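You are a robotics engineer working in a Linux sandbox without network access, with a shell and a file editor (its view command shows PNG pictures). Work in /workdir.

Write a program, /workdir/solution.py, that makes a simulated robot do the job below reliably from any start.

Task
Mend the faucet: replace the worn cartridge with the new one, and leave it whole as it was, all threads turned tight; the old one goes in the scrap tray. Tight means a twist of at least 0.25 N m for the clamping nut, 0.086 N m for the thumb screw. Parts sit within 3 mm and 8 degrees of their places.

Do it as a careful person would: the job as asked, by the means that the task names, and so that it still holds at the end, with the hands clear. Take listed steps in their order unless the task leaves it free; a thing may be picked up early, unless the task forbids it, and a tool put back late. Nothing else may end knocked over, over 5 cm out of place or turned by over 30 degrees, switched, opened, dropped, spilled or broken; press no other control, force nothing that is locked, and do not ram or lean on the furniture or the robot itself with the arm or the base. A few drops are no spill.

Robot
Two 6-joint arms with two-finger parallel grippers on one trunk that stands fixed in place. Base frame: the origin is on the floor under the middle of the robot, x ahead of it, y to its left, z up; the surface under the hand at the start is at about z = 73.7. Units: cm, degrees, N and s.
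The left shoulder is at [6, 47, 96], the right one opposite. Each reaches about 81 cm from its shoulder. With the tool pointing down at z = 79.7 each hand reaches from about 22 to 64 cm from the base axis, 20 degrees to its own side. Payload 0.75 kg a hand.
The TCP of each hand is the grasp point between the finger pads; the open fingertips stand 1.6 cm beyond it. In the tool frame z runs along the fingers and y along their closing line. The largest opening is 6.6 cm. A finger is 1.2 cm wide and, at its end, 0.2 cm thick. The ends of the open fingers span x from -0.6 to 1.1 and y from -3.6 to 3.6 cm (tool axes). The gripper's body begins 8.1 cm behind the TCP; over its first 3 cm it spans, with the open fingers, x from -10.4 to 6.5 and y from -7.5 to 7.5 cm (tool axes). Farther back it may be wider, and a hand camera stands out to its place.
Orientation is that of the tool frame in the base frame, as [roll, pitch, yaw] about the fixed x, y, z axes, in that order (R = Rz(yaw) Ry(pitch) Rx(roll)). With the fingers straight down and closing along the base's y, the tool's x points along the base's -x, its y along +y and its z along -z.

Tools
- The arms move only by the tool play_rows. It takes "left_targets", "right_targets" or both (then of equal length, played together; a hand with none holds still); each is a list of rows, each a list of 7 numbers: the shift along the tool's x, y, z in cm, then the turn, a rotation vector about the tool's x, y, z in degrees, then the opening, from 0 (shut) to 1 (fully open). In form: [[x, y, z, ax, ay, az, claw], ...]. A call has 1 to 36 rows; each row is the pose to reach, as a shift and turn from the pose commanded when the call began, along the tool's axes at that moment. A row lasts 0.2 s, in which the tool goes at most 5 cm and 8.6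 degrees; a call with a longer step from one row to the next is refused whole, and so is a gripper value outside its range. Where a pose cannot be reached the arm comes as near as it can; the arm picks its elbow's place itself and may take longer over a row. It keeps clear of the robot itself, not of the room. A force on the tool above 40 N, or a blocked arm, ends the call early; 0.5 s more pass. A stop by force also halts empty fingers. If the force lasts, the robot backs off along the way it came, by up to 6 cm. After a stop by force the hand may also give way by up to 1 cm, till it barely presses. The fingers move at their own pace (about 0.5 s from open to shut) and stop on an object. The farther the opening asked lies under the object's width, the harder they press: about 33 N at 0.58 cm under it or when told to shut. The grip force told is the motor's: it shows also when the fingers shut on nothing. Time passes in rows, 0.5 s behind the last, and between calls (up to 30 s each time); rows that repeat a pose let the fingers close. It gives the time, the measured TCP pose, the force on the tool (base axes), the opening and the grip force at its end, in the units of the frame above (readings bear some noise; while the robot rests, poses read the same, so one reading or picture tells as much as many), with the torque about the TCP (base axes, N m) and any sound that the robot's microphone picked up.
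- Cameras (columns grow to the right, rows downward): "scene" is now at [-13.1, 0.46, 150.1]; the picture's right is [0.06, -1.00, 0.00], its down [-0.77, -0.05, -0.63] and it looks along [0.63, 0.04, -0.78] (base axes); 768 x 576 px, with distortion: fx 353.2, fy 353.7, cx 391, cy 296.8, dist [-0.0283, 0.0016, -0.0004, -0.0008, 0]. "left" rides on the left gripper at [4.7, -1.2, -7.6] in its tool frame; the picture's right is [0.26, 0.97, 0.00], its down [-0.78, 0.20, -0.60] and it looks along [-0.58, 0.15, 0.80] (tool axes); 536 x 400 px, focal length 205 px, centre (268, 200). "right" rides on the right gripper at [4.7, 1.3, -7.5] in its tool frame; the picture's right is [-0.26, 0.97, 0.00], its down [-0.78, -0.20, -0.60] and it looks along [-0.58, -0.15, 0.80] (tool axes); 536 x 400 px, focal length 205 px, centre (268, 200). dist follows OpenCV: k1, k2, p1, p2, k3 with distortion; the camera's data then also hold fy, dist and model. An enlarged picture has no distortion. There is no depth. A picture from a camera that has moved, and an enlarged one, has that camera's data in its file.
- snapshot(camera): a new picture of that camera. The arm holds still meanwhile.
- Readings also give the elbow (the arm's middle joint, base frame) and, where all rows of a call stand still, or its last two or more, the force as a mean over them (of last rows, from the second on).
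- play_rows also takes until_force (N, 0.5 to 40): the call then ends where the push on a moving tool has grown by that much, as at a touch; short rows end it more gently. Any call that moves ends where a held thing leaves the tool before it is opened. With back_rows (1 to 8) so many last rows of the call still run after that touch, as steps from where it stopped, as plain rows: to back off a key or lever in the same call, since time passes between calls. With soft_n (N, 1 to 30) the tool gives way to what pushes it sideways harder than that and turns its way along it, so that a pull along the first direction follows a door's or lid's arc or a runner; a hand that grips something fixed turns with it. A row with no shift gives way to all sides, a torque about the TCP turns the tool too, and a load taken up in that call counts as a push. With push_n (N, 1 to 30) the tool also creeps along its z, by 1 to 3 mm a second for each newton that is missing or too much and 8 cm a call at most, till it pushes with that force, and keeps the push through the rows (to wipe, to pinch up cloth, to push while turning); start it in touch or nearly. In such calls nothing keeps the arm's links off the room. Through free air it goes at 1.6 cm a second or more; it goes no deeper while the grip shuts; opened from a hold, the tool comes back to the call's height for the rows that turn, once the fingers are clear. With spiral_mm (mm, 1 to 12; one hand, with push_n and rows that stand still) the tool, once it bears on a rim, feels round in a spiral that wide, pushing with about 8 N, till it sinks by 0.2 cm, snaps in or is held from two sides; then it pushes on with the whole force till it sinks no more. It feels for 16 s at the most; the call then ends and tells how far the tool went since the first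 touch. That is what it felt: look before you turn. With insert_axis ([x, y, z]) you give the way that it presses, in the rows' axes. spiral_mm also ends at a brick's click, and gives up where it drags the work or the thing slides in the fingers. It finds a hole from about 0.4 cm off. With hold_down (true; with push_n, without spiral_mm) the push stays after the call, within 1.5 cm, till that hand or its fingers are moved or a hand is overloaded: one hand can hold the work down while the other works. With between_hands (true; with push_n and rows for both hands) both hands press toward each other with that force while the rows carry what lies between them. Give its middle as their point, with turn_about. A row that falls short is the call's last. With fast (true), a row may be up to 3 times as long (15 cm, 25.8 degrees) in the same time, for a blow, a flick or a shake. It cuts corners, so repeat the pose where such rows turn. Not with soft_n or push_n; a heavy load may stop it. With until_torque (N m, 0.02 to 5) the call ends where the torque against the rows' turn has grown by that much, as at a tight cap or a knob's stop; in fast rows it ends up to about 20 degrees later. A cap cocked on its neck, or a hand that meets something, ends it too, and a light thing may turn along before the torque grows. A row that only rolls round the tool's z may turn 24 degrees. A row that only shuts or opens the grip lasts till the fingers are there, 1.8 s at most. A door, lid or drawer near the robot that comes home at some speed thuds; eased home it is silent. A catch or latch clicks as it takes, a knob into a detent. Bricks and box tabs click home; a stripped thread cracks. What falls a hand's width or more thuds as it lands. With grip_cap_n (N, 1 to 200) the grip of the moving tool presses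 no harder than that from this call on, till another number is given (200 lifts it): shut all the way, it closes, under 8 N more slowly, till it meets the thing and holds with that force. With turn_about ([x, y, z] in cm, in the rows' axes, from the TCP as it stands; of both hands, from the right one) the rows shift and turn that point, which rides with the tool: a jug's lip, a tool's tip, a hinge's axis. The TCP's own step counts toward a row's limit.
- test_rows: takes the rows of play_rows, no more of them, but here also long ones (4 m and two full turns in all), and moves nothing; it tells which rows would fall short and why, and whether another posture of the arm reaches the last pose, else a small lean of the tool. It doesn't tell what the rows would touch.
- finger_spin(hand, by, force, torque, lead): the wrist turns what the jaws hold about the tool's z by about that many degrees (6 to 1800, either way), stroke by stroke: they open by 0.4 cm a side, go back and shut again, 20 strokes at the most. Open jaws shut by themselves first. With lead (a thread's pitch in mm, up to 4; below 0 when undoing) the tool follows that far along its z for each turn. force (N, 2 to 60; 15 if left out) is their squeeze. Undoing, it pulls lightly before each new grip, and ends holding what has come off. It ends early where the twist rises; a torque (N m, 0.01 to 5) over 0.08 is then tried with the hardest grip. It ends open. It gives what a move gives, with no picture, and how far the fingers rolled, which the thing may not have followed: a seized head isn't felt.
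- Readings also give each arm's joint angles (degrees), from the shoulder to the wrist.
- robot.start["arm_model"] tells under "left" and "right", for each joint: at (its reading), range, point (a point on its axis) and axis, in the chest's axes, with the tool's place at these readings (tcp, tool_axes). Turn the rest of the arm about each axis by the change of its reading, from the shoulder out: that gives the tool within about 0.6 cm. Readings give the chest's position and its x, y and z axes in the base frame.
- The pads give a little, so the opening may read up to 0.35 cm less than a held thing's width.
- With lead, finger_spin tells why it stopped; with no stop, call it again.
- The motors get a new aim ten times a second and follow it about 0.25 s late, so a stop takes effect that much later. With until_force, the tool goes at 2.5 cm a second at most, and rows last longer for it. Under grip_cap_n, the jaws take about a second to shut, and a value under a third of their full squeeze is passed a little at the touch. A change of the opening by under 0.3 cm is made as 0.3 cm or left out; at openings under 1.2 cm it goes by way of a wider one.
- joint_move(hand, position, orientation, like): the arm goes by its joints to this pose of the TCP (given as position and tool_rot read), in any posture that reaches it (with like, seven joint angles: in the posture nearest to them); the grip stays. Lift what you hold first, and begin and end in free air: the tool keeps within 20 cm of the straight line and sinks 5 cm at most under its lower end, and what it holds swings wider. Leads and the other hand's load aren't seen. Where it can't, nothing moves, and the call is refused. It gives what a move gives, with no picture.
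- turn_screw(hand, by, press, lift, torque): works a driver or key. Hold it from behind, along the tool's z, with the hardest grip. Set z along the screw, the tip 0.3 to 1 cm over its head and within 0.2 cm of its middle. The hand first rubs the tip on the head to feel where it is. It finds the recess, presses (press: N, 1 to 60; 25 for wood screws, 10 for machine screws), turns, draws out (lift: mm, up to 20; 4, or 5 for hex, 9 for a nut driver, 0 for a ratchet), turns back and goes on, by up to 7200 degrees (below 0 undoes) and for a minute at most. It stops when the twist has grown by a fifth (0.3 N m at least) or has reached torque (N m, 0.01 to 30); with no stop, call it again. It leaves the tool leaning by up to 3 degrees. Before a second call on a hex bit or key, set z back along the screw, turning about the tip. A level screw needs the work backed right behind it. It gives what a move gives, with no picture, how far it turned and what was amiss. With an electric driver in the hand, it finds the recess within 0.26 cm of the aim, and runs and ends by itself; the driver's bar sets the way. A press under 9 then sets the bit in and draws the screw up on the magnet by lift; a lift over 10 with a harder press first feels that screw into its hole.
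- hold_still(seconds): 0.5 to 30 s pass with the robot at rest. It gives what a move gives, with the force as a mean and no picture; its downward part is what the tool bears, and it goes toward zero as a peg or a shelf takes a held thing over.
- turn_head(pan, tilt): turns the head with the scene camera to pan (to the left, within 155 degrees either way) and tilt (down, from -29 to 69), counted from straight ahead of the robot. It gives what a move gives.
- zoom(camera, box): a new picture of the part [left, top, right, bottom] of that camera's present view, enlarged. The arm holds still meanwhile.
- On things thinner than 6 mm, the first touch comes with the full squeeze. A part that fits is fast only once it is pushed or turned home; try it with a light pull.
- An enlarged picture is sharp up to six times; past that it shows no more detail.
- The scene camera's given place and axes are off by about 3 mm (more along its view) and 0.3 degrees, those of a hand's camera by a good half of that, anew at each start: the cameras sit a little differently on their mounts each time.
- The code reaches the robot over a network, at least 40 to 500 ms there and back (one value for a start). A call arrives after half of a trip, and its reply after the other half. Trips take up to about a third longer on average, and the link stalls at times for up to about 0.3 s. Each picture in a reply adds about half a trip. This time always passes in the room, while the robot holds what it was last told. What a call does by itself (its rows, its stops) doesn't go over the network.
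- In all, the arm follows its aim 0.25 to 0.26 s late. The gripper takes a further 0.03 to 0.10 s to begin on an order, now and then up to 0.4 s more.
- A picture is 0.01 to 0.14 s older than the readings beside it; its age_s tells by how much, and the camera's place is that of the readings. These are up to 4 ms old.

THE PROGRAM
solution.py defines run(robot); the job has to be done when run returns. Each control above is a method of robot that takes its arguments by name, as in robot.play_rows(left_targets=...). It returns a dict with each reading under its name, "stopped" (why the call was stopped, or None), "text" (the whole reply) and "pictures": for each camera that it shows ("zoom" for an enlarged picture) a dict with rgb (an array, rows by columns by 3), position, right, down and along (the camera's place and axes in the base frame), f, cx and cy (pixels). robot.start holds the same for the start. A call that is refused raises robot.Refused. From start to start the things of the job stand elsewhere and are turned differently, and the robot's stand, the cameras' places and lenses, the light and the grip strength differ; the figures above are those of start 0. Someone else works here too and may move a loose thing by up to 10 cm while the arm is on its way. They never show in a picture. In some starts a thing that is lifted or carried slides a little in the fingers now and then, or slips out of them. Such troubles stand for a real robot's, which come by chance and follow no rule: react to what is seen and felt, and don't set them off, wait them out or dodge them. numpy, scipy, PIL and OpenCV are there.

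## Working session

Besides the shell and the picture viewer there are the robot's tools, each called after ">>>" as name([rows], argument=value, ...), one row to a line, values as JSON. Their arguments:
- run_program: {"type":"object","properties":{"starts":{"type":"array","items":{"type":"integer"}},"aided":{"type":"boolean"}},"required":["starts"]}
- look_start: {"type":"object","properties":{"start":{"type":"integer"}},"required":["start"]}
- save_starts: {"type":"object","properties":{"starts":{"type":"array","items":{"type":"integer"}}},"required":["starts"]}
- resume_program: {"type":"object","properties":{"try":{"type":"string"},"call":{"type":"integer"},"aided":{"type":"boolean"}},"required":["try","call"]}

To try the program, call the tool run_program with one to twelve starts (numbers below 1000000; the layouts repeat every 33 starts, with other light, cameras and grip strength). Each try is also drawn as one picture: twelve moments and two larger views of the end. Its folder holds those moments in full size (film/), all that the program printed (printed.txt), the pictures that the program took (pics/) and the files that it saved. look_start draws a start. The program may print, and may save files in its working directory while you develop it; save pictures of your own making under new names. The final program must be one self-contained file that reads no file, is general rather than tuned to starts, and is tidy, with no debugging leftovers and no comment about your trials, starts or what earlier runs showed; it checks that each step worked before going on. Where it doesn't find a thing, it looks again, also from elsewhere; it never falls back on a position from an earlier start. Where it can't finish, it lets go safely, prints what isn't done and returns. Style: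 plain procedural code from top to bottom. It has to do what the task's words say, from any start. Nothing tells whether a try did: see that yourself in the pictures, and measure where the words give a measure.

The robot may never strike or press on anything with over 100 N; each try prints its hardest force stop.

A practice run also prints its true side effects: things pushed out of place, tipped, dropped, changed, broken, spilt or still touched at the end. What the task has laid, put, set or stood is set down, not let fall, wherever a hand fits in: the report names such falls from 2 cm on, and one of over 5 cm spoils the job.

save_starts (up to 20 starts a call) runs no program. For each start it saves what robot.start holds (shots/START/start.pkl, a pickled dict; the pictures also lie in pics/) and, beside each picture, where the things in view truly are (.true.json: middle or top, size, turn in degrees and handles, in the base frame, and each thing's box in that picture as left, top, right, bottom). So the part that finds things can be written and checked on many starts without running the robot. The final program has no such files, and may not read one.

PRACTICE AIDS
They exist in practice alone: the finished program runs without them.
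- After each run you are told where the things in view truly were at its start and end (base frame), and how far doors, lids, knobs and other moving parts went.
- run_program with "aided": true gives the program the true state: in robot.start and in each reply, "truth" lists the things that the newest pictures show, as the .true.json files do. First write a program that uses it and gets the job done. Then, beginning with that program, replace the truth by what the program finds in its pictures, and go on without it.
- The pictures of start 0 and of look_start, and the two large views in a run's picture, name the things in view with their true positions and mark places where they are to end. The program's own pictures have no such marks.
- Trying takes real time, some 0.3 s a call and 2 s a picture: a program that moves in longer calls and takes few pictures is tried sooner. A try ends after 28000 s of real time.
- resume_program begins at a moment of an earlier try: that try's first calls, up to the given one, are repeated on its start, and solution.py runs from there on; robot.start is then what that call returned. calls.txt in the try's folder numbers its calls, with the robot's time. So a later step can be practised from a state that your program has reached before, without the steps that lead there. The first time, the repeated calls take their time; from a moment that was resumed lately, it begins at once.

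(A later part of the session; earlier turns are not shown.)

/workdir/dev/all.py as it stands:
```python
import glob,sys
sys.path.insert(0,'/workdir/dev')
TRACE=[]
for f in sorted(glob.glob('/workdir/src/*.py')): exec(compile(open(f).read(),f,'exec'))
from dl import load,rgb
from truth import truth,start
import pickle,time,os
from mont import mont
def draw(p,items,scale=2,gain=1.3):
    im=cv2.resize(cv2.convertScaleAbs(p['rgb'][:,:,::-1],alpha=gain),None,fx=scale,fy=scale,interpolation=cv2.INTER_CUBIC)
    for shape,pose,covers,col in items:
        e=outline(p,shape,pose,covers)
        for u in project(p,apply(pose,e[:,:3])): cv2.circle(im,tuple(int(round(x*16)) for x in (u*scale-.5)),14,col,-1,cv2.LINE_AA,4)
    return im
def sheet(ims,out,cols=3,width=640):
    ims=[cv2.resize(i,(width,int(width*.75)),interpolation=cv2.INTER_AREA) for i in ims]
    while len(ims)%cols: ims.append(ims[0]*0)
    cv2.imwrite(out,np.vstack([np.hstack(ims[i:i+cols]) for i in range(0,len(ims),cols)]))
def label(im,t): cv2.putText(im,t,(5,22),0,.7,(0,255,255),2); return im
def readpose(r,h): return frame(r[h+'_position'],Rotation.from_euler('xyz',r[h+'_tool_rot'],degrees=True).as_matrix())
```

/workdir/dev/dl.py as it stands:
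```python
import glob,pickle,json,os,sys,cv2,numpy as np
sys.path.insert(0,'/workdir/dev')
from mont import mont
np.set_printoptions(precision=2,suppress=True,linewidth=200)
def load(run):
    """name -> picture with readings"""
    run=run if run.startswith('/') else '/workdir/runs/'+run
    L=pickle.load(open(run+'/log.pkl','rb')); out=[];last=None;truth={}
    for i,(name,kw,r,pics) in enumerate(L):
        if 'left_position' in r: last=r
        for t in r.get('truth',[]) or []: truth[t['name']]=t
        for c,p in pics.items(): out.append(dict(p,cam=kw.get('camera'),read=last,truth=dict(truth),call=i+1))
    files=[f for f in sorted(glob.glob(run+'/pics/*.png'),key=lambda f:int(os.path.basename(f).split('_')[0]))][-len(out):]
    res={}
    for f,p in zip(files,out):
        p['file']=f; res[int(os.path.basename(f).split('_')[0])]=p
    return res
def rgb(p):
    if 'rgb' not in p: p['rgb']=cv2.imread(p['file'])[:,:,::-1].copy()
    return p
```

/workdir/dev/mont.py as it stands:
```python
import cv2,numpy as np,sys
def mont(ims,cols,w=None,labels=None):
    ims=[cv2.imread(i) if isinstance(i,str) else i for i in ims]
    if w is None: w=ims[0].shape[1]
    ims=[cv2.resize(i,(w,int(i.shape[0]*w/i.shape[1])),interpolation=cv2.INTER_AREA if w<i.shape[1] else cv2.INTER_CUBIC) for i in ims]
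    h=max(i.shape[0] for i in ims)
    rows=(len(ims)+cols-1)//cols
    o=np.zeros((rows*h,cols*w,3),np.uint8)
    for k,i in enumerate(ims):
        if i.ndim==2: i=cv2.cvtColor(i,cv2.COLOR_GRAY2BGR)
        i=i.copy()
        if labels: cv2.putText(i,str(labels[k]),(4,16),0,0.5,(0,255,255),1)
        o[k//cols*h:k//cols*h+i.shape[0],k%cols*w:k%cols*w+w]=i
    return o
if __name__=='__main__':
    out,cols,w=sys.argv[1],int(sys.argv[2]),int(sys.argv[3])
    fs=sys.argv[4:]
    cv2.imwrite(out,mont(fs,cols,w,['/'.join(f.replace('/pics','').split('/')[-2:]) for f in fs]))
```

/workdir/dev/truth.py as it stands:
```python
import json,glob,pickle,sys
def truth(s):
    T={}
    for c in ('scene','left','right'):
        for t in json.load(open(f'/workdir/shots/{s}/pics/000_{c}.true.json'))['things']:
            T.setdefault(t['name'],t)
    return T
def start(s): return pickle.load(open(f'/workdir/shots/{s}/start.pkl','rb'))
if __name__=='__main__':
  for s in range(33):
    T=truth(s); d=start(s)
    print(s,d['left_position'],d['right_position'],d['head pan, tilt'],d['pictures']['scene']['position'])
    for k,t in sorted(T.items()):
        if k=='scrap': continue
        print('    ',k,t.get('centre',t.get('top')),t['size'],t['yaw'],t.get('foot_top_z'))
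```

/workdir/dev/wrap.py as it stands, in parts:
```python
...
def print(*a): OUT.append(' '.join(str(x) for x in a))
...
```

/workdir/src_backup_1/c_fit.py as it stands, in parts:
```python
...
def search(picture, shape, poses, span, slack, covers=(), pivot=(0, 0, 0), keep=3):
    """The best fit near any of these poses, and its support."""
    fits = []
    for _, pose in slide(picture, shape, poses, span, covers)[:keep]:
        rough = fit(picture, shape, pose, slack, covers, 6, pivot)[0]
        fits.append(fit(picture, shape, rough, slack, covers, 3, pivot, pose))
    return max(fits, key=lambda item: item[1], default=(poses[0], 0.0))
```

View /workdir/tmp/a.png

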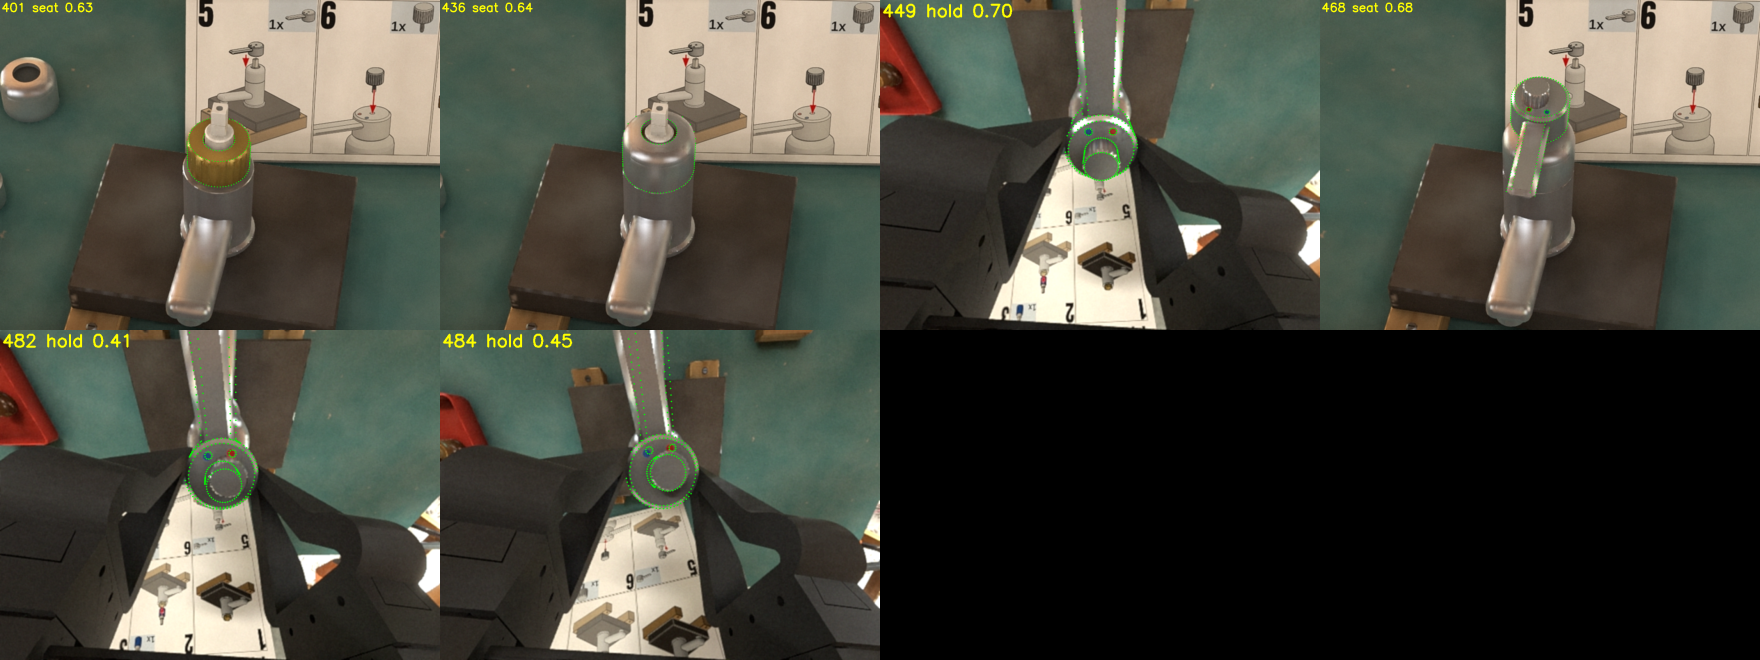

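```bash
cd /workdir && cat > dev/tru.py <<'E'
"""python3 dev/tru.py RUN first last names..."""
import sys,pickle,glob,numpy as np
d=glob.glob('/workdir/runs/%s*'%sys.argv[1])[0]
L=pickle.load(open(d+'/log.pkl','rb')); last=None
for i in range(int(sys.argv[2]),min(int(sys.argv[3]),len(L))+1):
    n,kw,r,_=L[i-1]
    s=' | '.join('%s %s %s %s'%(t['name'].split()[-1][:5],t['centre'],t.get('yaw'),t.get('tilt')) for t in r.get('truth') or [] if any(a in t['name'] for a in sys.argv[4:]))
    if s!=last and s: print(i,s,r.get('left_tool_rot',''),r.get('heard') or ''); last=s
E
python3 dev/tru.py 033_start22 1 5 lever screw worn;  python3 dev/tru.py 033_start22 452 466 lever screw new;  python3 dev/tru.py 033_start22 486 506 lever screw new; grep -A12 "checkpoint.*install lever" runs/032_start9/dev.txt | tail -5 | cut -c1-150;
```

```text
1 lever [37.1, 15.1, 93.5] -86.0 0 | screw [40.4, 15.3, 94.4] -86.0 0 [179.9, 0.3, -179.9] 
452 cartr [40.5, 15.3, 90.6] 94.0 0 | lever [37.3, 14.9, 95.8] -86.0 1 | screw [40.6, 15.2, 96.8] 82.0 1 [-177.3, -2.9, 166.5] 
453 cartr [40.5, 15.3, 90.6] 94.0 0 | lever [37.2, 15.0, 95.8] -86.0 1 | screw [40.5, 15.2, 96.8] 82.0 1 [-177.4, -3.1, 166.1] 
454 cartr [40.5, 15.3, 90.6] 94.0 0 | lever [37.2, 15.0, 95.3] -86.0 0 | screw [40.6, 15.2, 96.3] 82.0 0 [-177.5, -3.1, 166.5] 
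456 cartr [40.5, 15.3, 90.6] 94.0 0 | lever [37.2, 15.1, 94.7] -86.0 2 | screw [40.6, 15.3, 95.5] 82.0 2 [-177.7, -3.5, 166.6] 
457 cartr [40.5, 15.3, 90.6] 94.0 0 | lever [37.2, 15.0, 94.3] -86.0 2 | screw [40.6, 15.2, 95.2] 81.0 2 [-177.5, -3.3, 166.2] 
458 cartr [40.4, 15.3, 90.6] 95.0 0 | lever [37.2, 14.9, 94.3] -84.0 6 | screw [40.3, 15.4, 95.2] 71.0 3 [-177.6, -3.0, 166.1] 
459 cartr [40.4, 15.3, 90.6] 95.0 0 | lever [37.2, 14.7, 94.1] -80.0 1 | screw [40.1, 15.5, 95.2] 75.0 1 [-177.6, -3.1, 166.6] 
460 cartr [40.4, 15.3, 90.6] 95.0 0 | lever [37.2, 14.5, 94.2] -77.0 0 | screw [40.1, 15.5, 95.2] 78.0 0 [-177.4, -2.9, 165.9] 
461 cartr [40.4, 15.3, 90.6] 96.0 0 | lever [37.2, 14.5, 94.2] -77.0 0 | screw [40.1, 15.5, 95.2] 78.0 0 [-177.5, -3.0, 165.5] 
462 cartr [40.4, 15.3, 90.6] 96.0 0 | lever [37.1, 15.0, 94.0] -85.0 5 | screw [40.0, 15.4, 95.2] 70.0 6 [-177.4, -3.1, 165.8] 
463 cartr [40.4, 15.3, 90.6] 96.0 0 | lever [37.1, 14.9, 93.9] -84.0 7 | screw [39.9, 15.4, 95.2] 71.0 7 [-177.7, -3.8, 165.8] 
464 cartr [40.4, 15.3, 90.6] 96.0 0 | lever [37.1, 14.9, 93.9] -84.0 6 | screw [39.9, 15.4, 95.2] 71.0 6 [-177.3, 1.3, 176.7] 
465 cartr [40.4, 15.3, 90.6] 96.0 0 | lever [37.1, 14.9, 93.9] -84.0 6 | screw [39.9, 15.5, 95.2] 71.0 6 [-177.3, 1.3, 176.7] 
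466 cartr [40.4, 15.3, 90.6] 96.0 0 | lever [37.1, 14.9, 93.8] -84.0 7 | screw [39.9, 15.4, 95.2] 70.0 7  
486 cartr [40.4, 15.3, 90.6] 96.0 0 | lever [37.2, 14.7, 96.2] -79.0 7 | screw [40.3, 15.5, 96.9] 75.0 7 [-175.7, -30.8, 159.9] 
487 cartr [40.4, 15.3, 90.6] 96.0 0 | lever [37.2, 14.7, 96.0] -79.0 7 | screw [40.2, 15.5, 96.7] 76.0 7 [-176.1, -31.1, 160.1] 
488 cartr [40.4, 15.3, 90.6] 96.0 0 | lever [37.0, 14.7, 95.9] -79.0 7 | screw [40.1, 15.5, 96.6] 76.0 7 [-175.9, -31.3, 160.0] 
489 cartr [40.4, 15.3, 90.6] 96.0 0 | lever [37.2, 14.7, 96.1] -78.0 6 | screw [40.2, 15.5, 96.8] 76.0 6 [-176.1, -30.8, 160.2] 
490 cartr [40.4, 15.3, 90.6] 96.0 0 | lever [37.2, 14.6, 95.6] -78.0 5 | screw [40.1, 15.4, 96.4] 76.0 5 [-175.7, -30.1, 159.9] 
491 cartr [40.4, 15.3, 90.6] 96.0 0 | lever [37.2, 14.6, 95.1] -78.0 3 | screw [40.2, 15.4, 95.9] 76.0 4 [-175.3, -30.0, 159.5] 
492 cartr [40.4, 15.3, 90.6] 96.0 0 | lever [37.2, 14.6, 94.8] -78.0 3 | screw [40.2, 15.4, 95.7] 77.0 3 [-175.2, -30.0, 159.4] 
493 cartr [40.4, 15.3, 90.6] 96.0 0 | lever [37.2, 14.6, 94.2] -78.0 1 | screw [40.1, 15.5, 95.2] 77.0 2 [-175.1, -30.1, 159.4] 
494 cartr [40.4, 15.3, 90.6] 96.0 0 | lever [37.2, 14.6, 94.0] -78.0 0 | screw [40.1, 15.5, 95.1] 77.0 1 [-175.2, -30.1, 159.7] 
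495 cartr [40.4, 15.3, 90.6] 96.0 0 | lever [37.2, 14.6, 93.9] -78.0 0 | screw [40.1, 15.5, 95.2] 77.0 1 [-175.2, -30.1, 159.8] 
496 cartr [40.4, 15.3, 90.6] 97.0 0 | lever [37.2, 14.6, 94.0] -78.0 1 | screw [40.1, 15.5, 95.2] 77.0 3 [-175.3, -30.3, 159.6] 
497 cartr [40.4, 15.3, 90.6] 97.0 0 | lever [37.2, 14.6, 94.1] -78.0 1 | screw [40.1, 15.5, 95.2] 77.0 2 [-175.3, -30.2, 159.6] 
498 cartr [40.4, 15.3, 90.6] 97.0 0 | lever [37.1, 14.8, 93.9] -83.0 7 | screw [39.9, 15.4, 95.2] 72.0 7 [-175.3, -30.2, 159.6] 
499 cartr [40.4, 15.3, 90.6] 97.0 0 | lever [37.1, 14.9, 93.9] -84.0 5 | screw [39.9, 15.5, 95.2] 71.0 5 [-175.5, -30.8, 159.3] 
500 cartr [40.4, 15.3, 90.6] 97.0 0 | lever [37.1, 14.8, 93.9] -83.0 6 | screw [39.9, 15.4, 95.2] 72.0 7 [-176.0, -31.8, 159.3] 
501 cartr [40.4, 15.3, 90.6] 97.0 0 | lever [37.1, 14.8, 93.9] -83.0 7 | screw [39.9, 15.4, 95.2] 72.0 7 [-176.0, -31.8, 159.2] 
502 cartr [40.4, 15.3, 90.6] 97.0 0 | lever [37.1, 14.8, 93.9] -83.0 6 | screw [39.9, 15.5, 95.2] 72.0 5  
503 cartr [40.4, 15.3, 90.6] 97.0 0 | lever [37.1, 14.8, 93.9] -83.0 7 | screw [39.9, 15.4, 95.2] 72.0 7  
504 cartr [40.4, 15.3, 90.6] 97.0 0 | lever [37.1, 14.8, 93.9] -82.0 6 | screw [39.9, 15.5, 95.2] 72.0 6  
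505 cartr [40.4, 15.3, 90.6] 97.0 0 | lever [37.1, 14.9, 93.9] -83.0 5 | screw [39.9, 15.5, 95.2] 72.0 5 [-175.9, -31.7, 159.1] 
506 cartr [40.4, 15.3, 90.6] 97.0 0 | lever [37.1, 14.8, 93.9] -83.0 6 | screw [39.9, 15.5, 95.2] 72.0 5 [-175.8, -32.2, 159.1] 
      down 0 0 [0.01 0.04 1.01] [1.3, -1.8, 2.6] [38.2, 15.0, 93.1]
      down 0 0 [0.02 0.   0.42] [1.4, -0.3, 3.6] [38.2, 14.9, 92.5]
      down 0 0 [ 0.04 -0.01  0.01] [7.3, -5.5, 12.4] [38.2, 14.9, 92.1]
   insert lever 0 0.01
     true faucet lever [38.2, 14.9, 92.1] -87.0 1 [90.4, 93.8]
```

```bash
cd /workdir && cat > tmp/lv.py <<'E'
import pickle,glob,re,numpy as np
for d in sorted(glob.glob('runs/03[0-3]_*')):
    try: L=pickle.load(open(d+'/log.pkl','rb')); txt=open(d+'/dev.txt').read()
    except Exception: continue
    m=re.search(r'checkpoint (\d+) (install|deliver) lever',txt); m0=re.search(r'checkpoint (\d+)',txt)
    if not m or int(m0.group(1))>5: continue
    T={}; s0=None; out=[]
    for i,(n,kw,r,_) in enumerate(L):
        for t in r.get('truth') or []: T[t['name']]=t
        if s0 is None and 'thumb screw' in T: s0=np.array(T['thumb screw']['centre']); l0=T['faucet lever']['centre'][2]
        if int(m.group(1))<i<int(m.group(1))+34 and n=='play_rows':
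            s=np.array(T['thumb screw']['centre'])-s0; l=T['faucet lever']
            if np.hypot(*s[:2])<1 and s[2]<1.5: out.append('%.1f/%d(%d,%d,%d)'%(l['centre'][2]-l0,l['tilt'],*np.round(s*10)))
    print(d[5:],' '.join(out[:8]))
E
python3 tmp/lv.py
```

```text
032_start1 0.9/1(1,-1,9) 0.2/0(0,0,2) 0.0/1(0,0,2) 0.1/0(0,0,2) 0.1/0(0,0,2) 0.0/0(0,0,2) 0.0/0(0,0,2) 0.0/0(0,0,2)
032_start11 1.1/2(1,-1,10) 0.4/1(0,0,3) 0.1/1(0,0,2) 0.0/0(0,0,2) 0.1/0(0,0,2) -0.1/3(0,0,2) -0.1/3(0,0,2) -0.1/3(0,0,2)
032_start12 0.7/1(0,0,6) 0.0/0(0,0,2) 0.0/0(0,0,2) 0.0/0(0,0,2) -0.1/1(0,0,2) -0.1/1(0,0,2) -0.1/1(0,0,2) -0.1/1(0,0,2)
032_start13 1.3/2(2,0,11) 0.6/2(1,0,5) 0.0/0(0,0,2) 0.0/0(0,0,2) 0.0/0(0,0,2) -0.1/3(0,0,2) -0.1/3(0,0,2) -0.1/3(0,0,2)
032_start14 1.0/0(0,-1,10) 0.2/0(0,0,2) 0.0/0(0,0,2) 0.0/0(0,0,2) 0.0/0(0,0,2) 0.0/0(0,0,2) -0.1/2(0,0,2) -0.1/2(0,0,2)
032_start25 0.9/1(-1,0,9) 0.1/0(0,0,2) 0.0/1(0,0,2) 0.0/0(0,0,2) 0.0/0(0,0,2) 0.0/0(0,0,2) -0.2/3(0,0,2) -0.2/3(0,0,2)
032_start3 0.9/1(0,-1,8) 0.1/1(0,0,2) 0.0/1(0,0,2) 0.0/1(0,0,2) -0.2/3(0,0,2) -0.2/3(0,0,2) -0.2/3(0,0,2)
032_start48 1.1/3(0,-1,9) 0.6/3(0,0,4) 0.2/2(0,0,2) 0.1/0(0,0,2) 0.1/0(0,0,2) -0.1/3(0,0,2) -0.1/3(0,0,2) -0.1/3(0,0,2)
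032_start6 1.2/0(1,0,13) 0.4/0(1,0,5) -0.1/1(0,0,2) 0.0/0(0,0,2) 0.0/0(0,0,2) -0.2/3(0,0,2) -0.2/3(0,0,2) -0.2/3(0,0,2)
032_start7 1.1/1(1,0,11) 0.5/1(1,0,5) 0.0/0(0,0,2) 0.0/0(0,0,2) 0.0/0(0,0,2) -0.2/3(0,0,2) -0.2/3(0,0,2) -0.2/3(0,0,2)
032_start8 0.7/0(0,0,7) 0.0/0(0,-1,2) 0.0/0(0,-1,2) 0.0/0(0,-1,2) -0.2/3(0,-1,2) -0.2/3(0,-1,2) -0.2/3(0,-1,2)
032_start9 1.0/2(1,0,10) 0.4/2(1,0,4) 0.0/1(0,0,2) 0.0/1(0,0,2) 0.0/1(0,0,2) -0.1/3(0,0,2) -0.1/3(0,0,2) -0.1/3(0,0,2)
033_start17 
033_start22 1.2/2(2,0,11) 0.8/2(2,-1,8) 0.8/6(-1,1,8) 0.6/1(-3,2,8) 0.7/0(-3,2,8) 0.7/0(-3,2,8) 0.5/5(-4,1,8) 0.4/7(-5,1,8)
```

```bash
cd /workdir && for s in 15 16 20 21; do echo "=========== $s"; grep -n -m1 -B9 "lies out of reach" runs/033_start$s/dev.txt | grep -v "spots\|match" | cut -c1-150;  grep "DROP" runs/033_start$s/dev.txt; done; sed -n 294,345p runs/033_start17/dev.txt | grep -v "spots" | cut -c1-170; python3 - <<'E'
exec(open('/workdir/dev/all.py').read())
import glob
ims=[]
for s in (15,16,20,21):
    f=sorted(glob.glob('/workdir/runs/033_start%d/film/*'%s)); print(f[-3:])
    ims.append(cv2.imread(f[-2]))
sheet(ims,'/workdir/tmp/a.png',2,800)
E
```

```text
=========== 15
127-== checkpoint 185 scrap worn cartridge
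128-tray 1.22 [ 44. -14.] 70.0
134-located worn cartridge [56.75 14.46 75.72] tilt 88.75750596138538
135-     true worn cartridge [54.9, 16.6, 75.6] -137.0 90 [73.2, 77.9]
136:Trying again: the worn cartridge lies out of reach
DROP dome [55. 37. 78.] -> [60.8, 38.3, 75.8] 0
DROP worn cartridge [42. -2. 98.] -> [54.9, 16.6, 75.6] 90
=========== 16
164-   [256] play_rows  ['heard: thud']
165-DROP new cartridge [34. 16. 98.] -> [22.6, 21.3, 75.1] 90
166-Trying again: the new cartridge slipped out of the fingers
167-[259] MISHAP the new cartridge slipped out of the fingers
168-== checkpoint 259 install new cartridge
171-located new cartridge [25.13 21.07 75.37] tilt 88.01346959991255
172-     true new cartridge [22.6, 21.3, 75.1] 84.0 90 [72.8, 77.5]
173:Trying again: the new cartridge lies out of reach
DROP lever [48. 38. 80.] -> [45.7, 38.3, 75.2] 0
DROP dome [46. 16. 93.] -> [45.8, 15.8, 88.9] 0
DROP nut [ 46.  49. 100.] -> [52.8, 65.2, 0.9] 0
DROP new cartridge [34. 16. 98.] -> [22.6, 21.3, 75.1] 90
=========== 20
180-located nut [61.99 -5.43 74.26] tilt 91.16233155588094
181-     true clamping nut [45.1, 46.5, 77.0] 2.0 21 [74.8, 79.2]
182:Trying again: the nut lies out of reach
DROP lever [44. 25. 99.] -> [40.0, 25.6, 92.2] 3
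DROP new cartridge [43. 25. 94.] -> [43.4, 25.6, 90.6] 1
DROP nut [ 45.  34. 100.] -> [45.1, 46.5, 77.0] 21
=========== 21
229-== checkpoint 384 install dome
236-located dome [36.84 24.43 76.15] tilt 89.09070110271178
237-     true dome shroud [37.7, 25.5, 76.9] -44.0 90 [74.4, 79.4]
238:Trying again: the dome lies out of reach
DROP dome [ 40.  35. 101.] -> [53.1, 33.8, 76.1] 180
DROP nut [39. 37. 81.] -> [39.3, 36.4, 75.6] 0
DROP new cartridge [43.  7. 97.] -> [42.5, 6.9, 91.0] 7
DROP dome [47. 38. 86.] -> [37.7, 25.5, 76.9] 90
DROP lever [45. 35. 95.] -> [42.4, 33.1, 75.8] 0
Trying again: the lever slipped out of the fingers
[500] MISHAP the lever slipped out of the fingers
== checkpoint 500 install lever
   match lever 0.70 [45.08 35.33 76.16]
located lever [45.08 35.33 76.16] tilt 179.57177086211482
     true faucet lever [42.4, 33.1, 75.8] -51.0 0 [74.2, 77.3]
   loose lever 0.83 [44.85 35.38 76.13] change [-0.23  0.05 -0.03] [ 2.31 -0.09 -9.73]
   loose lever 0.77 [44.8  35.34 76.16] change [-0.04 -0.04  0.03] [-3.39 -0.1  -0.09]
[516] grasp lever t 872.0 [45.44 35.45 75.37] z [-32.1   -3.23] yaw 4.6 F [-4.47, 1.3, 4.73] T [0.14, -0.34, -0.03] w 3.77 33.3
   hold lever 0.68 [ 0.99 -0.02 -0.29] change [ 0.02  0.03 -0.  ] [-0.58 -2.89  0.52]
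     true faucet lever [42.0, 33.3, 78.0] -51.0 1 [76.3, 79.7]
   hold lever 0.55 [0.94 0.08 0.07] change [-0.04  0.1   0.36] [-2.26 -0.88 -2.42]
      down 0 0 [0.03 0.15 0.19] [2.3, 0.9, 2.1] [43.8, 36.2, 79.9]
      down 0 0 [ 0.09  0.08 -0.54] [-8.5, 0.7, 3.5] [43.9, 36.2, 79.2]
      down 0 0 [ 0.21  0.03 -0.86] [-10.1, 0.4, 8.9] [43.9, 36.1, 78.9]
      down 0 0 [-0.01 -0.45 -1.17] [-11.2, -0.7, 12.4] [43.8, 35.8, 78.7]
      down 0 0 [-0.04 -0.58 -1.37] [-1.3, -1.9, 11.6] [43.8, 35.7, 78.7]
set down lever [44.96 34.42 80.51] over -1.3733349660574277 tilt 89.6817957387289
     true faucet lever [43.8, 35.7, 78.7] 138.0 80 [73.2, 84.2]
Trying again: the lever finds no footing there
[526] MISHAP the lever finds no footing there
== checkpoint 526 install lever
   hold lever 0.58 [ 0.8  -0.01 -0.14] change [-0.15 -0.08 -0.21] [-0.01 -1.81 -1.07]
      down 0 0 [-0.06  0.1   0.09] [1.9, -1.3, 3.5] [45.5, 47.3, 79.8]
      down 0 0 [ 0.05  0.   -0.67] [-7.2, 2.4, 2.6] [45.6, 47.2, 79.0]
      down 0 0 [ 0.12  0.   -1.05] [-0.8, -0.7, 6.5] [45.7, 47.2, 78.7]
      down 0 0 [ 0.1   0.49 -1.41] [-6.9, 4.6, 8.5] [45.7, 47.5, 78.5]
      down 0 0 [-0.04  0.27 -2.06] [-0.9, 1.4, 3.6] [45.5, 46.9, 78.1]
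set down lever [43.46 47.27 79.97] over -2.06466096761595 tilt 89.95549927694506
     true faucet lever [45.5, 46.9, 78.1] 23.0 60 [72.5, 83.6]
Trying again: the lever finds no footing there
[534] MISHAP the lever finds no footing there
== checkpoint 534 install lever
   hold lever 0.51 [ 0.66 -0.18 -0.39] change [-0.14 -0.17 -0.25] [ 3.28 -1.96  0.23]
      down 0 0 [0.17 0.1  0.22] [-4.3, 0.5, 2.9] [57.5, 46.5, 80.1]
      down 0 0 [-0.21  0.01 -0.86] [-10.6, 3.2, 2.5] [57.1, 46.4, 79.0]
      down 0 0 [-0.11  0.   -1.64] [-13.5, 3.2, 3.0] [57.3, 46.5, 78.2]
      down 0 0 [-0.03  0.34 -2.21] [-2.4, -0.1, 6.1] [57.3, 46.7, 77.8]
set down lever [55.47 47.34 79.81] over -2.2105804725870115 tilt 89.62069622527792
     true faucet lever [57.3, 46.7, 77.8] 28.0 53 [72.4, 83.2]
Trying again: the lever finds no footing there
[541] MISHAP the lever finds no footing there
== checkpoint 541 install lever
   hold lever 0.51 [ 0.74 -0.16 -0.59] change [ 0.07  0.02 -0.2 ] [-0.06  0.53 -0.16]
      down 0 0 [-0.    0.16  0.06] [-9.0, 9.7, 2.3] [30.5, -3.8, 79.6]
      down 0 0 [-0.04  0.18 -0.88] [-7.2, 11.2, 2.9] [30.5, -3.7, 78.7]
      down 0 0 [-0.12  0.23 -1.98] [-6.3, 10.7, 4.4] [30.4, -3.6, 77.5]
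      down 0 0 [-0.36 -0.11 -2.49] [1.3, -0.4, 5.5] [30.3, -3.9, 77.3]
set down lever [31.14 -5.61 79.28] over -2.4865416404628746 tilt 89.65271940260487
     true faucet lever [30.3, -3.9, 77.3] 170.0 48 [72.2, 82.3]
['/workdir/runs/033_start15/film/09_373s.png', '/workdir/runs/033_start15/film/10_396s.png', '/workdir/runs/033_start15/film/11_407s.png']
['/workdir/runs/033_start16/film/09_415s.png', '/workdir/runs/033_start16/film/10_423s.png', '/workdir/runs/033_start16/film/11_429s.png']
['/workdir/runs/033_start20/film/09_424s.png', '/workdir/runs/033_start20/film/10_429s.png', '/workdir/runs/033_start20/film/11_433s.png']
['/workdir/runs/033_start21/film/09_650s.png', '/workdir/runs/033_start21/film/10_670s.png', '/workdir/runs/033_start21/film/11_689s.png']
```

View /workdir/tmp/a.png

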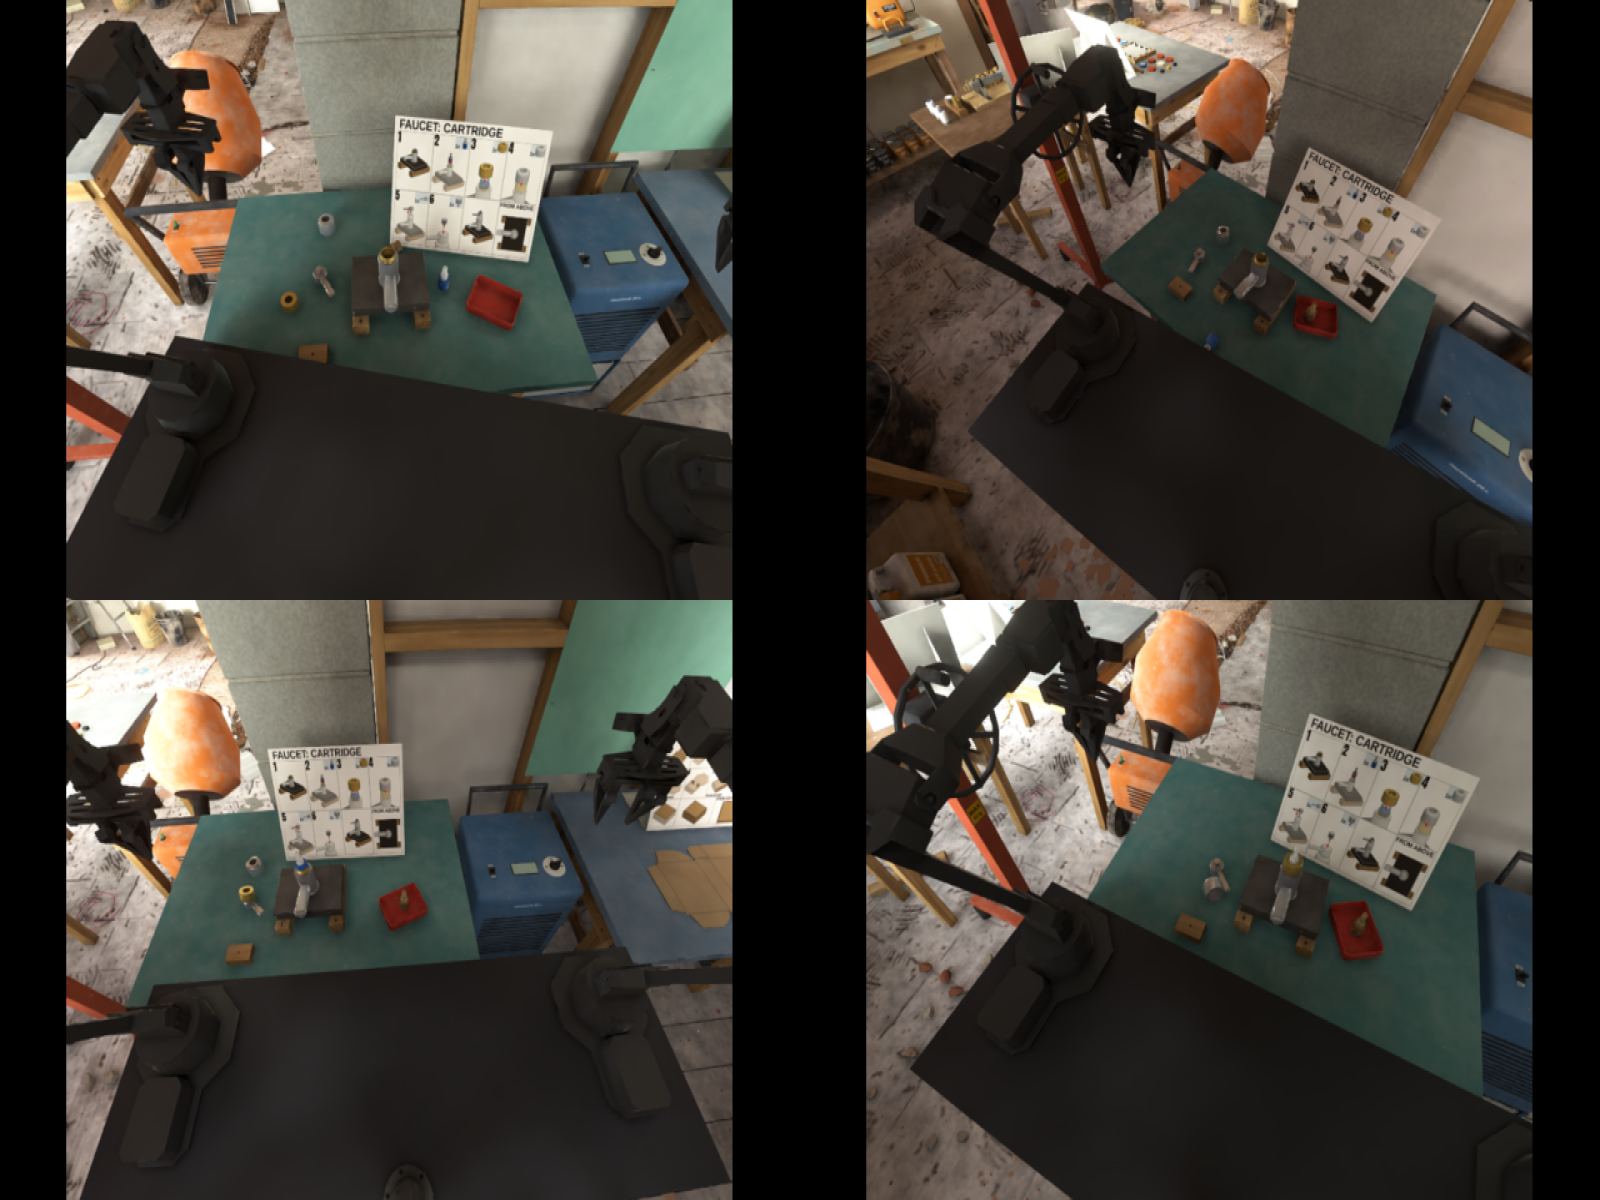

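```bash
cd /workdir && cat src/c_fit.py; for f in runs/0[0-2][0-9]_*/dev.txt runs/03[0-2]_*/dev.txt runs/0[0-2][0-9]_*/printed.txt; do grep -H -B1 "left the tool" $f | cut -c1-170; done
```

```text
# ---------------------------------------------------------------- fitting shapes to pictures

def camera_pose(picture):
    axes = np.column_stack([picture["right"], picture["down"], picture["along"]])
    return frame(picture["position"], Rotation.from_matrix(axes).as_matrix())


def project(picture, points):
    return points[..., :2] / np.maximum(points[..., 2:], 0.5) * picture["f"] + [picture["cx"], picture["cy"]]


def tones(picture, blur):
    """The picture on a log scale, where contrast doesn't depend on the light."""
    if ("tones", blur) not in picture:
        picture["tones", blur] = np.log(cv2.GaussianBlur(np.asarray(picture["rgb"], np.float32), (0, 0), blur) + 25)
    return picture["tones", blur]


def sample(image, pixels):
    flat = np.asarray(pixels, np.float32).reshape(-1, 2)
    padded = np.resize(flat, (len(flat) // 1000 + 1, 1000, 2))
    values = cv2.remap(image, padded, None, cv2.INTER_LINEAR, borderMode=cv2.BORDER_REPLICATE)
    return values.reshape(-1, *image.shape[2:])[:len(flat)].reshape(*pixels.shape[:-1], *image.shape[2:])


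def hidden(points, bodies):
    """Which of these points lie behind or in the bodies, given as (shape, pose); all in the camera's frame."""
    result = np.zeros(len(points), bool)
    for shape, pose in bodies:
        back = inverse(pose)
        eye, rays = back[:3, 3], points @ back[:3, :3].T
        for piece in shape:
            if piece["planes"] is not None:
                normals = piece["planes"][:, :3]
                rate = rays @ normals.T + 1e-12
                crossing = -(normals @ eye + piece["planes"][:, 3] + 0.02) / rate
                enters = np.where(rate < 0, crossing, 0).max(axis=1)
                leaves = np.where(rate > 0, crossing, 1).min(axis=1)
                result |= np.maximum(enters, 0) < np.minimum(leaves, 1)
    return result


def outline(picture, shape, pose, covers=()):
    """The visible points on a shape's edges and silhouettes, each with its tangent, in the shape's frame."""
    eye = inverse(pose)[:3, 3]
    edges = []
    for piece in shape:
        edges.append(piece["edges"])
        for (r0, z0), (r1, z1) in zip(piece["profile"], piece["profile"][1:]):
            cosine = ((z1 - z0) * r0 + (r0 - r1) * (z0 - eye[2])) / ((z1 - z0) * np.hypot(*eye[:2]) + 1e-9)
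            if abs(cosine) < 1:
                for a in np.arctan2(eye[1], eye[0]) + np.arccos(cosine) * np.array([-1, 1]):
                    c, s = np.cos(a), np.sin(a)
                    edges.append(segment([r0 * c, r0 * s, z0], [r1 * c, r1 * s, z1], piece["gap"]))
    edges = np.vstack(edges)
    points = apply(pose, edges[:, :3])
    pixels = project(picture, points)
    inside = (points[:, 2] > 1) & (pixels > 3).all(axis=1) & (pixels < np.array(picture["rgb"].shape[1::-1]) - 4).all(axis=1)
    return edges[inside & ~hidden(points, [(shape, pose), *covers])]


def edge_pixels(picture, edges, pose):
    pixels = project(picture, apply(pose, edges[:, :3]))
    along = project(picture, apply(pose, edges[:, :3] + 0.01 * edges[:, 3:])) - pixels
    along /= np.linalg.norm(along, axis=1, keepdims=True) + 1e-12
    return pixels - 0.5, along[:, ::-1] * [1, -1]


def edge_candidates(picture, pixels, normals, reach):
    """Where along each normal the picture has an edge (pixels), and how clear it is (0 to 1)."""
    steps = np.arange(-reach - 2, reach + 3)
    lines = pixels[:, None] + normals[:, None] * steps[None, :, None]
    aside = (normals[:, ::-1] * [1, -1])[:, None]
    colours = np.exp(np.mean([sample(tones(picture, 0.8), lines + k * aside) for k in (-3, -1.5, 0, 1.5, 3)], axis=0))
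    slope = np.linalg.norm(colours[:, 2:] - colours[:, :-2], axis=2)
    before, here, after = slope[:, :-2], slope[:, 1:-1], slope[:, 2:]
    peak = (here > before) & (here >= after)
    offsets = steps[2:-2] + np.where(peak, 0.5 * (before - after) / np.minimum(before - 2 * here + after, -1e-6), 0)
    contrast = (here / colours[:, 2:-2].mean(axis=2)) ** 2
    return offsets, np.where(peak, contrast / (contrast + 0.12 ** 2), 0)


def fit(picture, shape, pose, slack, covers=(), reach=8.0, pivot=(0, 0, 0), prior=None):
    """Refine a shape's pose in the camera's frame by its edges.

    slack tells how far the pose may lie from the prior: shifts along and turns about the shape's axes at the pivot.
    Gives the pose and the share of the visible edges that the picture bears out.
    """
    prior = pose if prior is None else prior
    centre = frame(pivot)
    stiffness = 1 / np.r_[slack[:3], np.radians(slack[3:])] ** 2
    support = 0.0
    for width in np.geomspace(max(reach / 2, 1.0), 1.0, 5):
        edges = outline(picture, shape, pose, covers)
        if len(edges) < 12:
            return pose, 0.0
        anchors, normals = edge_pixels(picture, edges, pose)
        offsets, clarity = edge_candidates(picture, anchors, normals, int(2.5 * width + 1))
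        rows = np.arange(len(edges))
        for _ in range(4):
            points = apply(pose, edges[:, :3])
            gaps = offsets - ((project(picture, points) - 0.5 - anchors) * normals).sum(axis=1)[:, None]
            likely = clarity * np.exp(-0.5 * (gaps / width) ** 2)
            best = likely.argmax(axis=1)
            gap, support = gaps[rows, best], float(likely[rows, best].mean())
            weight = likely[rows, best] / (2 * width) ** 2
            pull = np.column_stack([normals, -(normals * points[:, :2]).sum(axis=1) / points[:, 2]]) * picture["f"] / points[:, 2:]
            pull = pull @ pose[:3, :3]
            jacobian = np.hstack([pull, np.cross(edges[:, :3] - pivot, pull)])
            away = inverse(prior @ centre) @ pose @ centre
            away = np.r_[away[:3, 3], np.radians(turn_of(away))]
            step = np.linalg.solve(jacobian.T * weight @ jacobian + np.diag(stiffness), jacobian.T @ (weight * gap) - stiffness * away)
            pose = pose @ centre @ frame(step[:3], turn(np.degrees(step[3:]))) @ inverse(centre)
    return pose, support


def edge_map(picture, blur):
    """How clear an edge each pixel has, for each of eight directions of its normal."""
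    if ("edges", blur) not in picture:
        image = tones(picture, blur)
        dx, dy = (cv2.Sobel(image, cv2.CV_32F, i, 1 - i) * blur / 4 for i in (1, 0))
        xx, xy, yy = (dx * dx).sum(axis=2), (dx * dy).sum(axis=2), (dy * dy).sum(axis=2)
        layers = []
        for a in np.arange(8) * np.pi / 8:
            power = np.maximum((xx - yy) * np.float32(np.cos(2 * a)) + xy * np.float32(2 * np.sin(2 * a)), 0)
            layers.append(np.pad((power / (xx + yy + 0.1 ** 2))[1:-1, 1:-1] ** 2, 1))
        picture["edges", blur] = np.array(layers)
    return picture["edges", blur]


def slide(picture, shape, poses, span, covers=(), blur=2.0):
    """Slide each pose's outline up to span pixels over the picture; gives (score, pose at its best place), best first."""
    layers = edge_map(picture, blur)
    shifts = np.arange(-int(span / blur), int(span / blur) + 1) * int(blur)
    found = []
    for pose in poses:
        edges = outline(picture, shape, pose, covers)
        if len(edges) < 12:
            continue
        pixels, normals = edge_pixels(picture, edges[::1 + len(edges) // 250], pose)
        layer = np.round(np.arctan2(normals[:, 1], normals[:, 0]) * 8 / np.pi).astype(int) % 8
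        columns = np.clip(np.round(pixels[:, :1]).astype(int) + shifts, 0, layers.shape[2] - 1)
        rows = np.clip(np.round(pixels[:, 1:]).astype(int) + shifts, 0, layers.shape[1] - 1)
        scores = layers[layer[:, None, None], rows[:, :, None], columns[:, None, :]].mean(axis=0)
        row, column = np.unravel_index(scores.argmax(), scores.shape)
        middle = pixels.mean(axis=0) - [picture["cx"], picture["cy"]]
        a, b = np.r_[middle, picture["f"]], np.r_[middle + shifts[[column, row]], picture["f"]]
        axis = np.cross(a, b)
        swing = turn(axis / (length(axis) + 1e-9) * np.degrees(np.arctan2(length(axis), a @ b)))
        found.append((float(scores.max()), frame(axes=swing) @ pose))
    return sorted(found, key=lambda item: -item[0])


def search(picture, shape, poses, span, slack, covers=(), pivot=(0, 0, 0), keep=3):
    """The best fit near any of these poses, and its support."""
    fits = []
    for _, pose in slide(picture, shape, poses, span, covers)[:keep]:
        rough = fit(picture, shape, pose, slack, covers, 6, pivot)[0]
        fits.append(fit(picture, shape, rough, slack, covers, 3, pivot, pose))
    return max(fits, key=lambda item: item[1], default=(poses[0], 0.0))
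runs/031_start58/dev.txt-     true thumb screw [54.2, -2.2, 93.4] -79.0 0 [92.2, 94.7]
runs/031_start58/dev.txt:   [638] play_rows stopped in row 2 (right hand): the held thing left the tool; the commanded pose is now the []
runs/031_start7/dev.txt-[218] grasp nut t 369.1 [43.63 50.26 75.52] z [0.  0.1] yaw 8.7 F [0.36, 0.19, 4.75] T [-0.24, 0.36, 0.07] w 4.41 30.5
runs/031_start7/dev.txt:   [219] play_rows stopped in row 5 (left hand): the held thing left the tool; the commanded pose is now the  []
runs/032_start14/dev.txt-     true thumb screw [48.9, 17.7, 92.9] 83.0 0 [91.6, 94.1]
runs/032_start14/dev.txt:   [436] play_rows stopped in row 2 (left hand): the held thing left the tool; the commanded pose is now the  []
runs/022_start7/printed.txt-== checkpoint 248 nut held
runs/022_start7/printed.txt:   [249] play_rows stopped in row 6 (left hand): the held thing left the tool; the commanded pose is now the measured one ['heard: thud']
```

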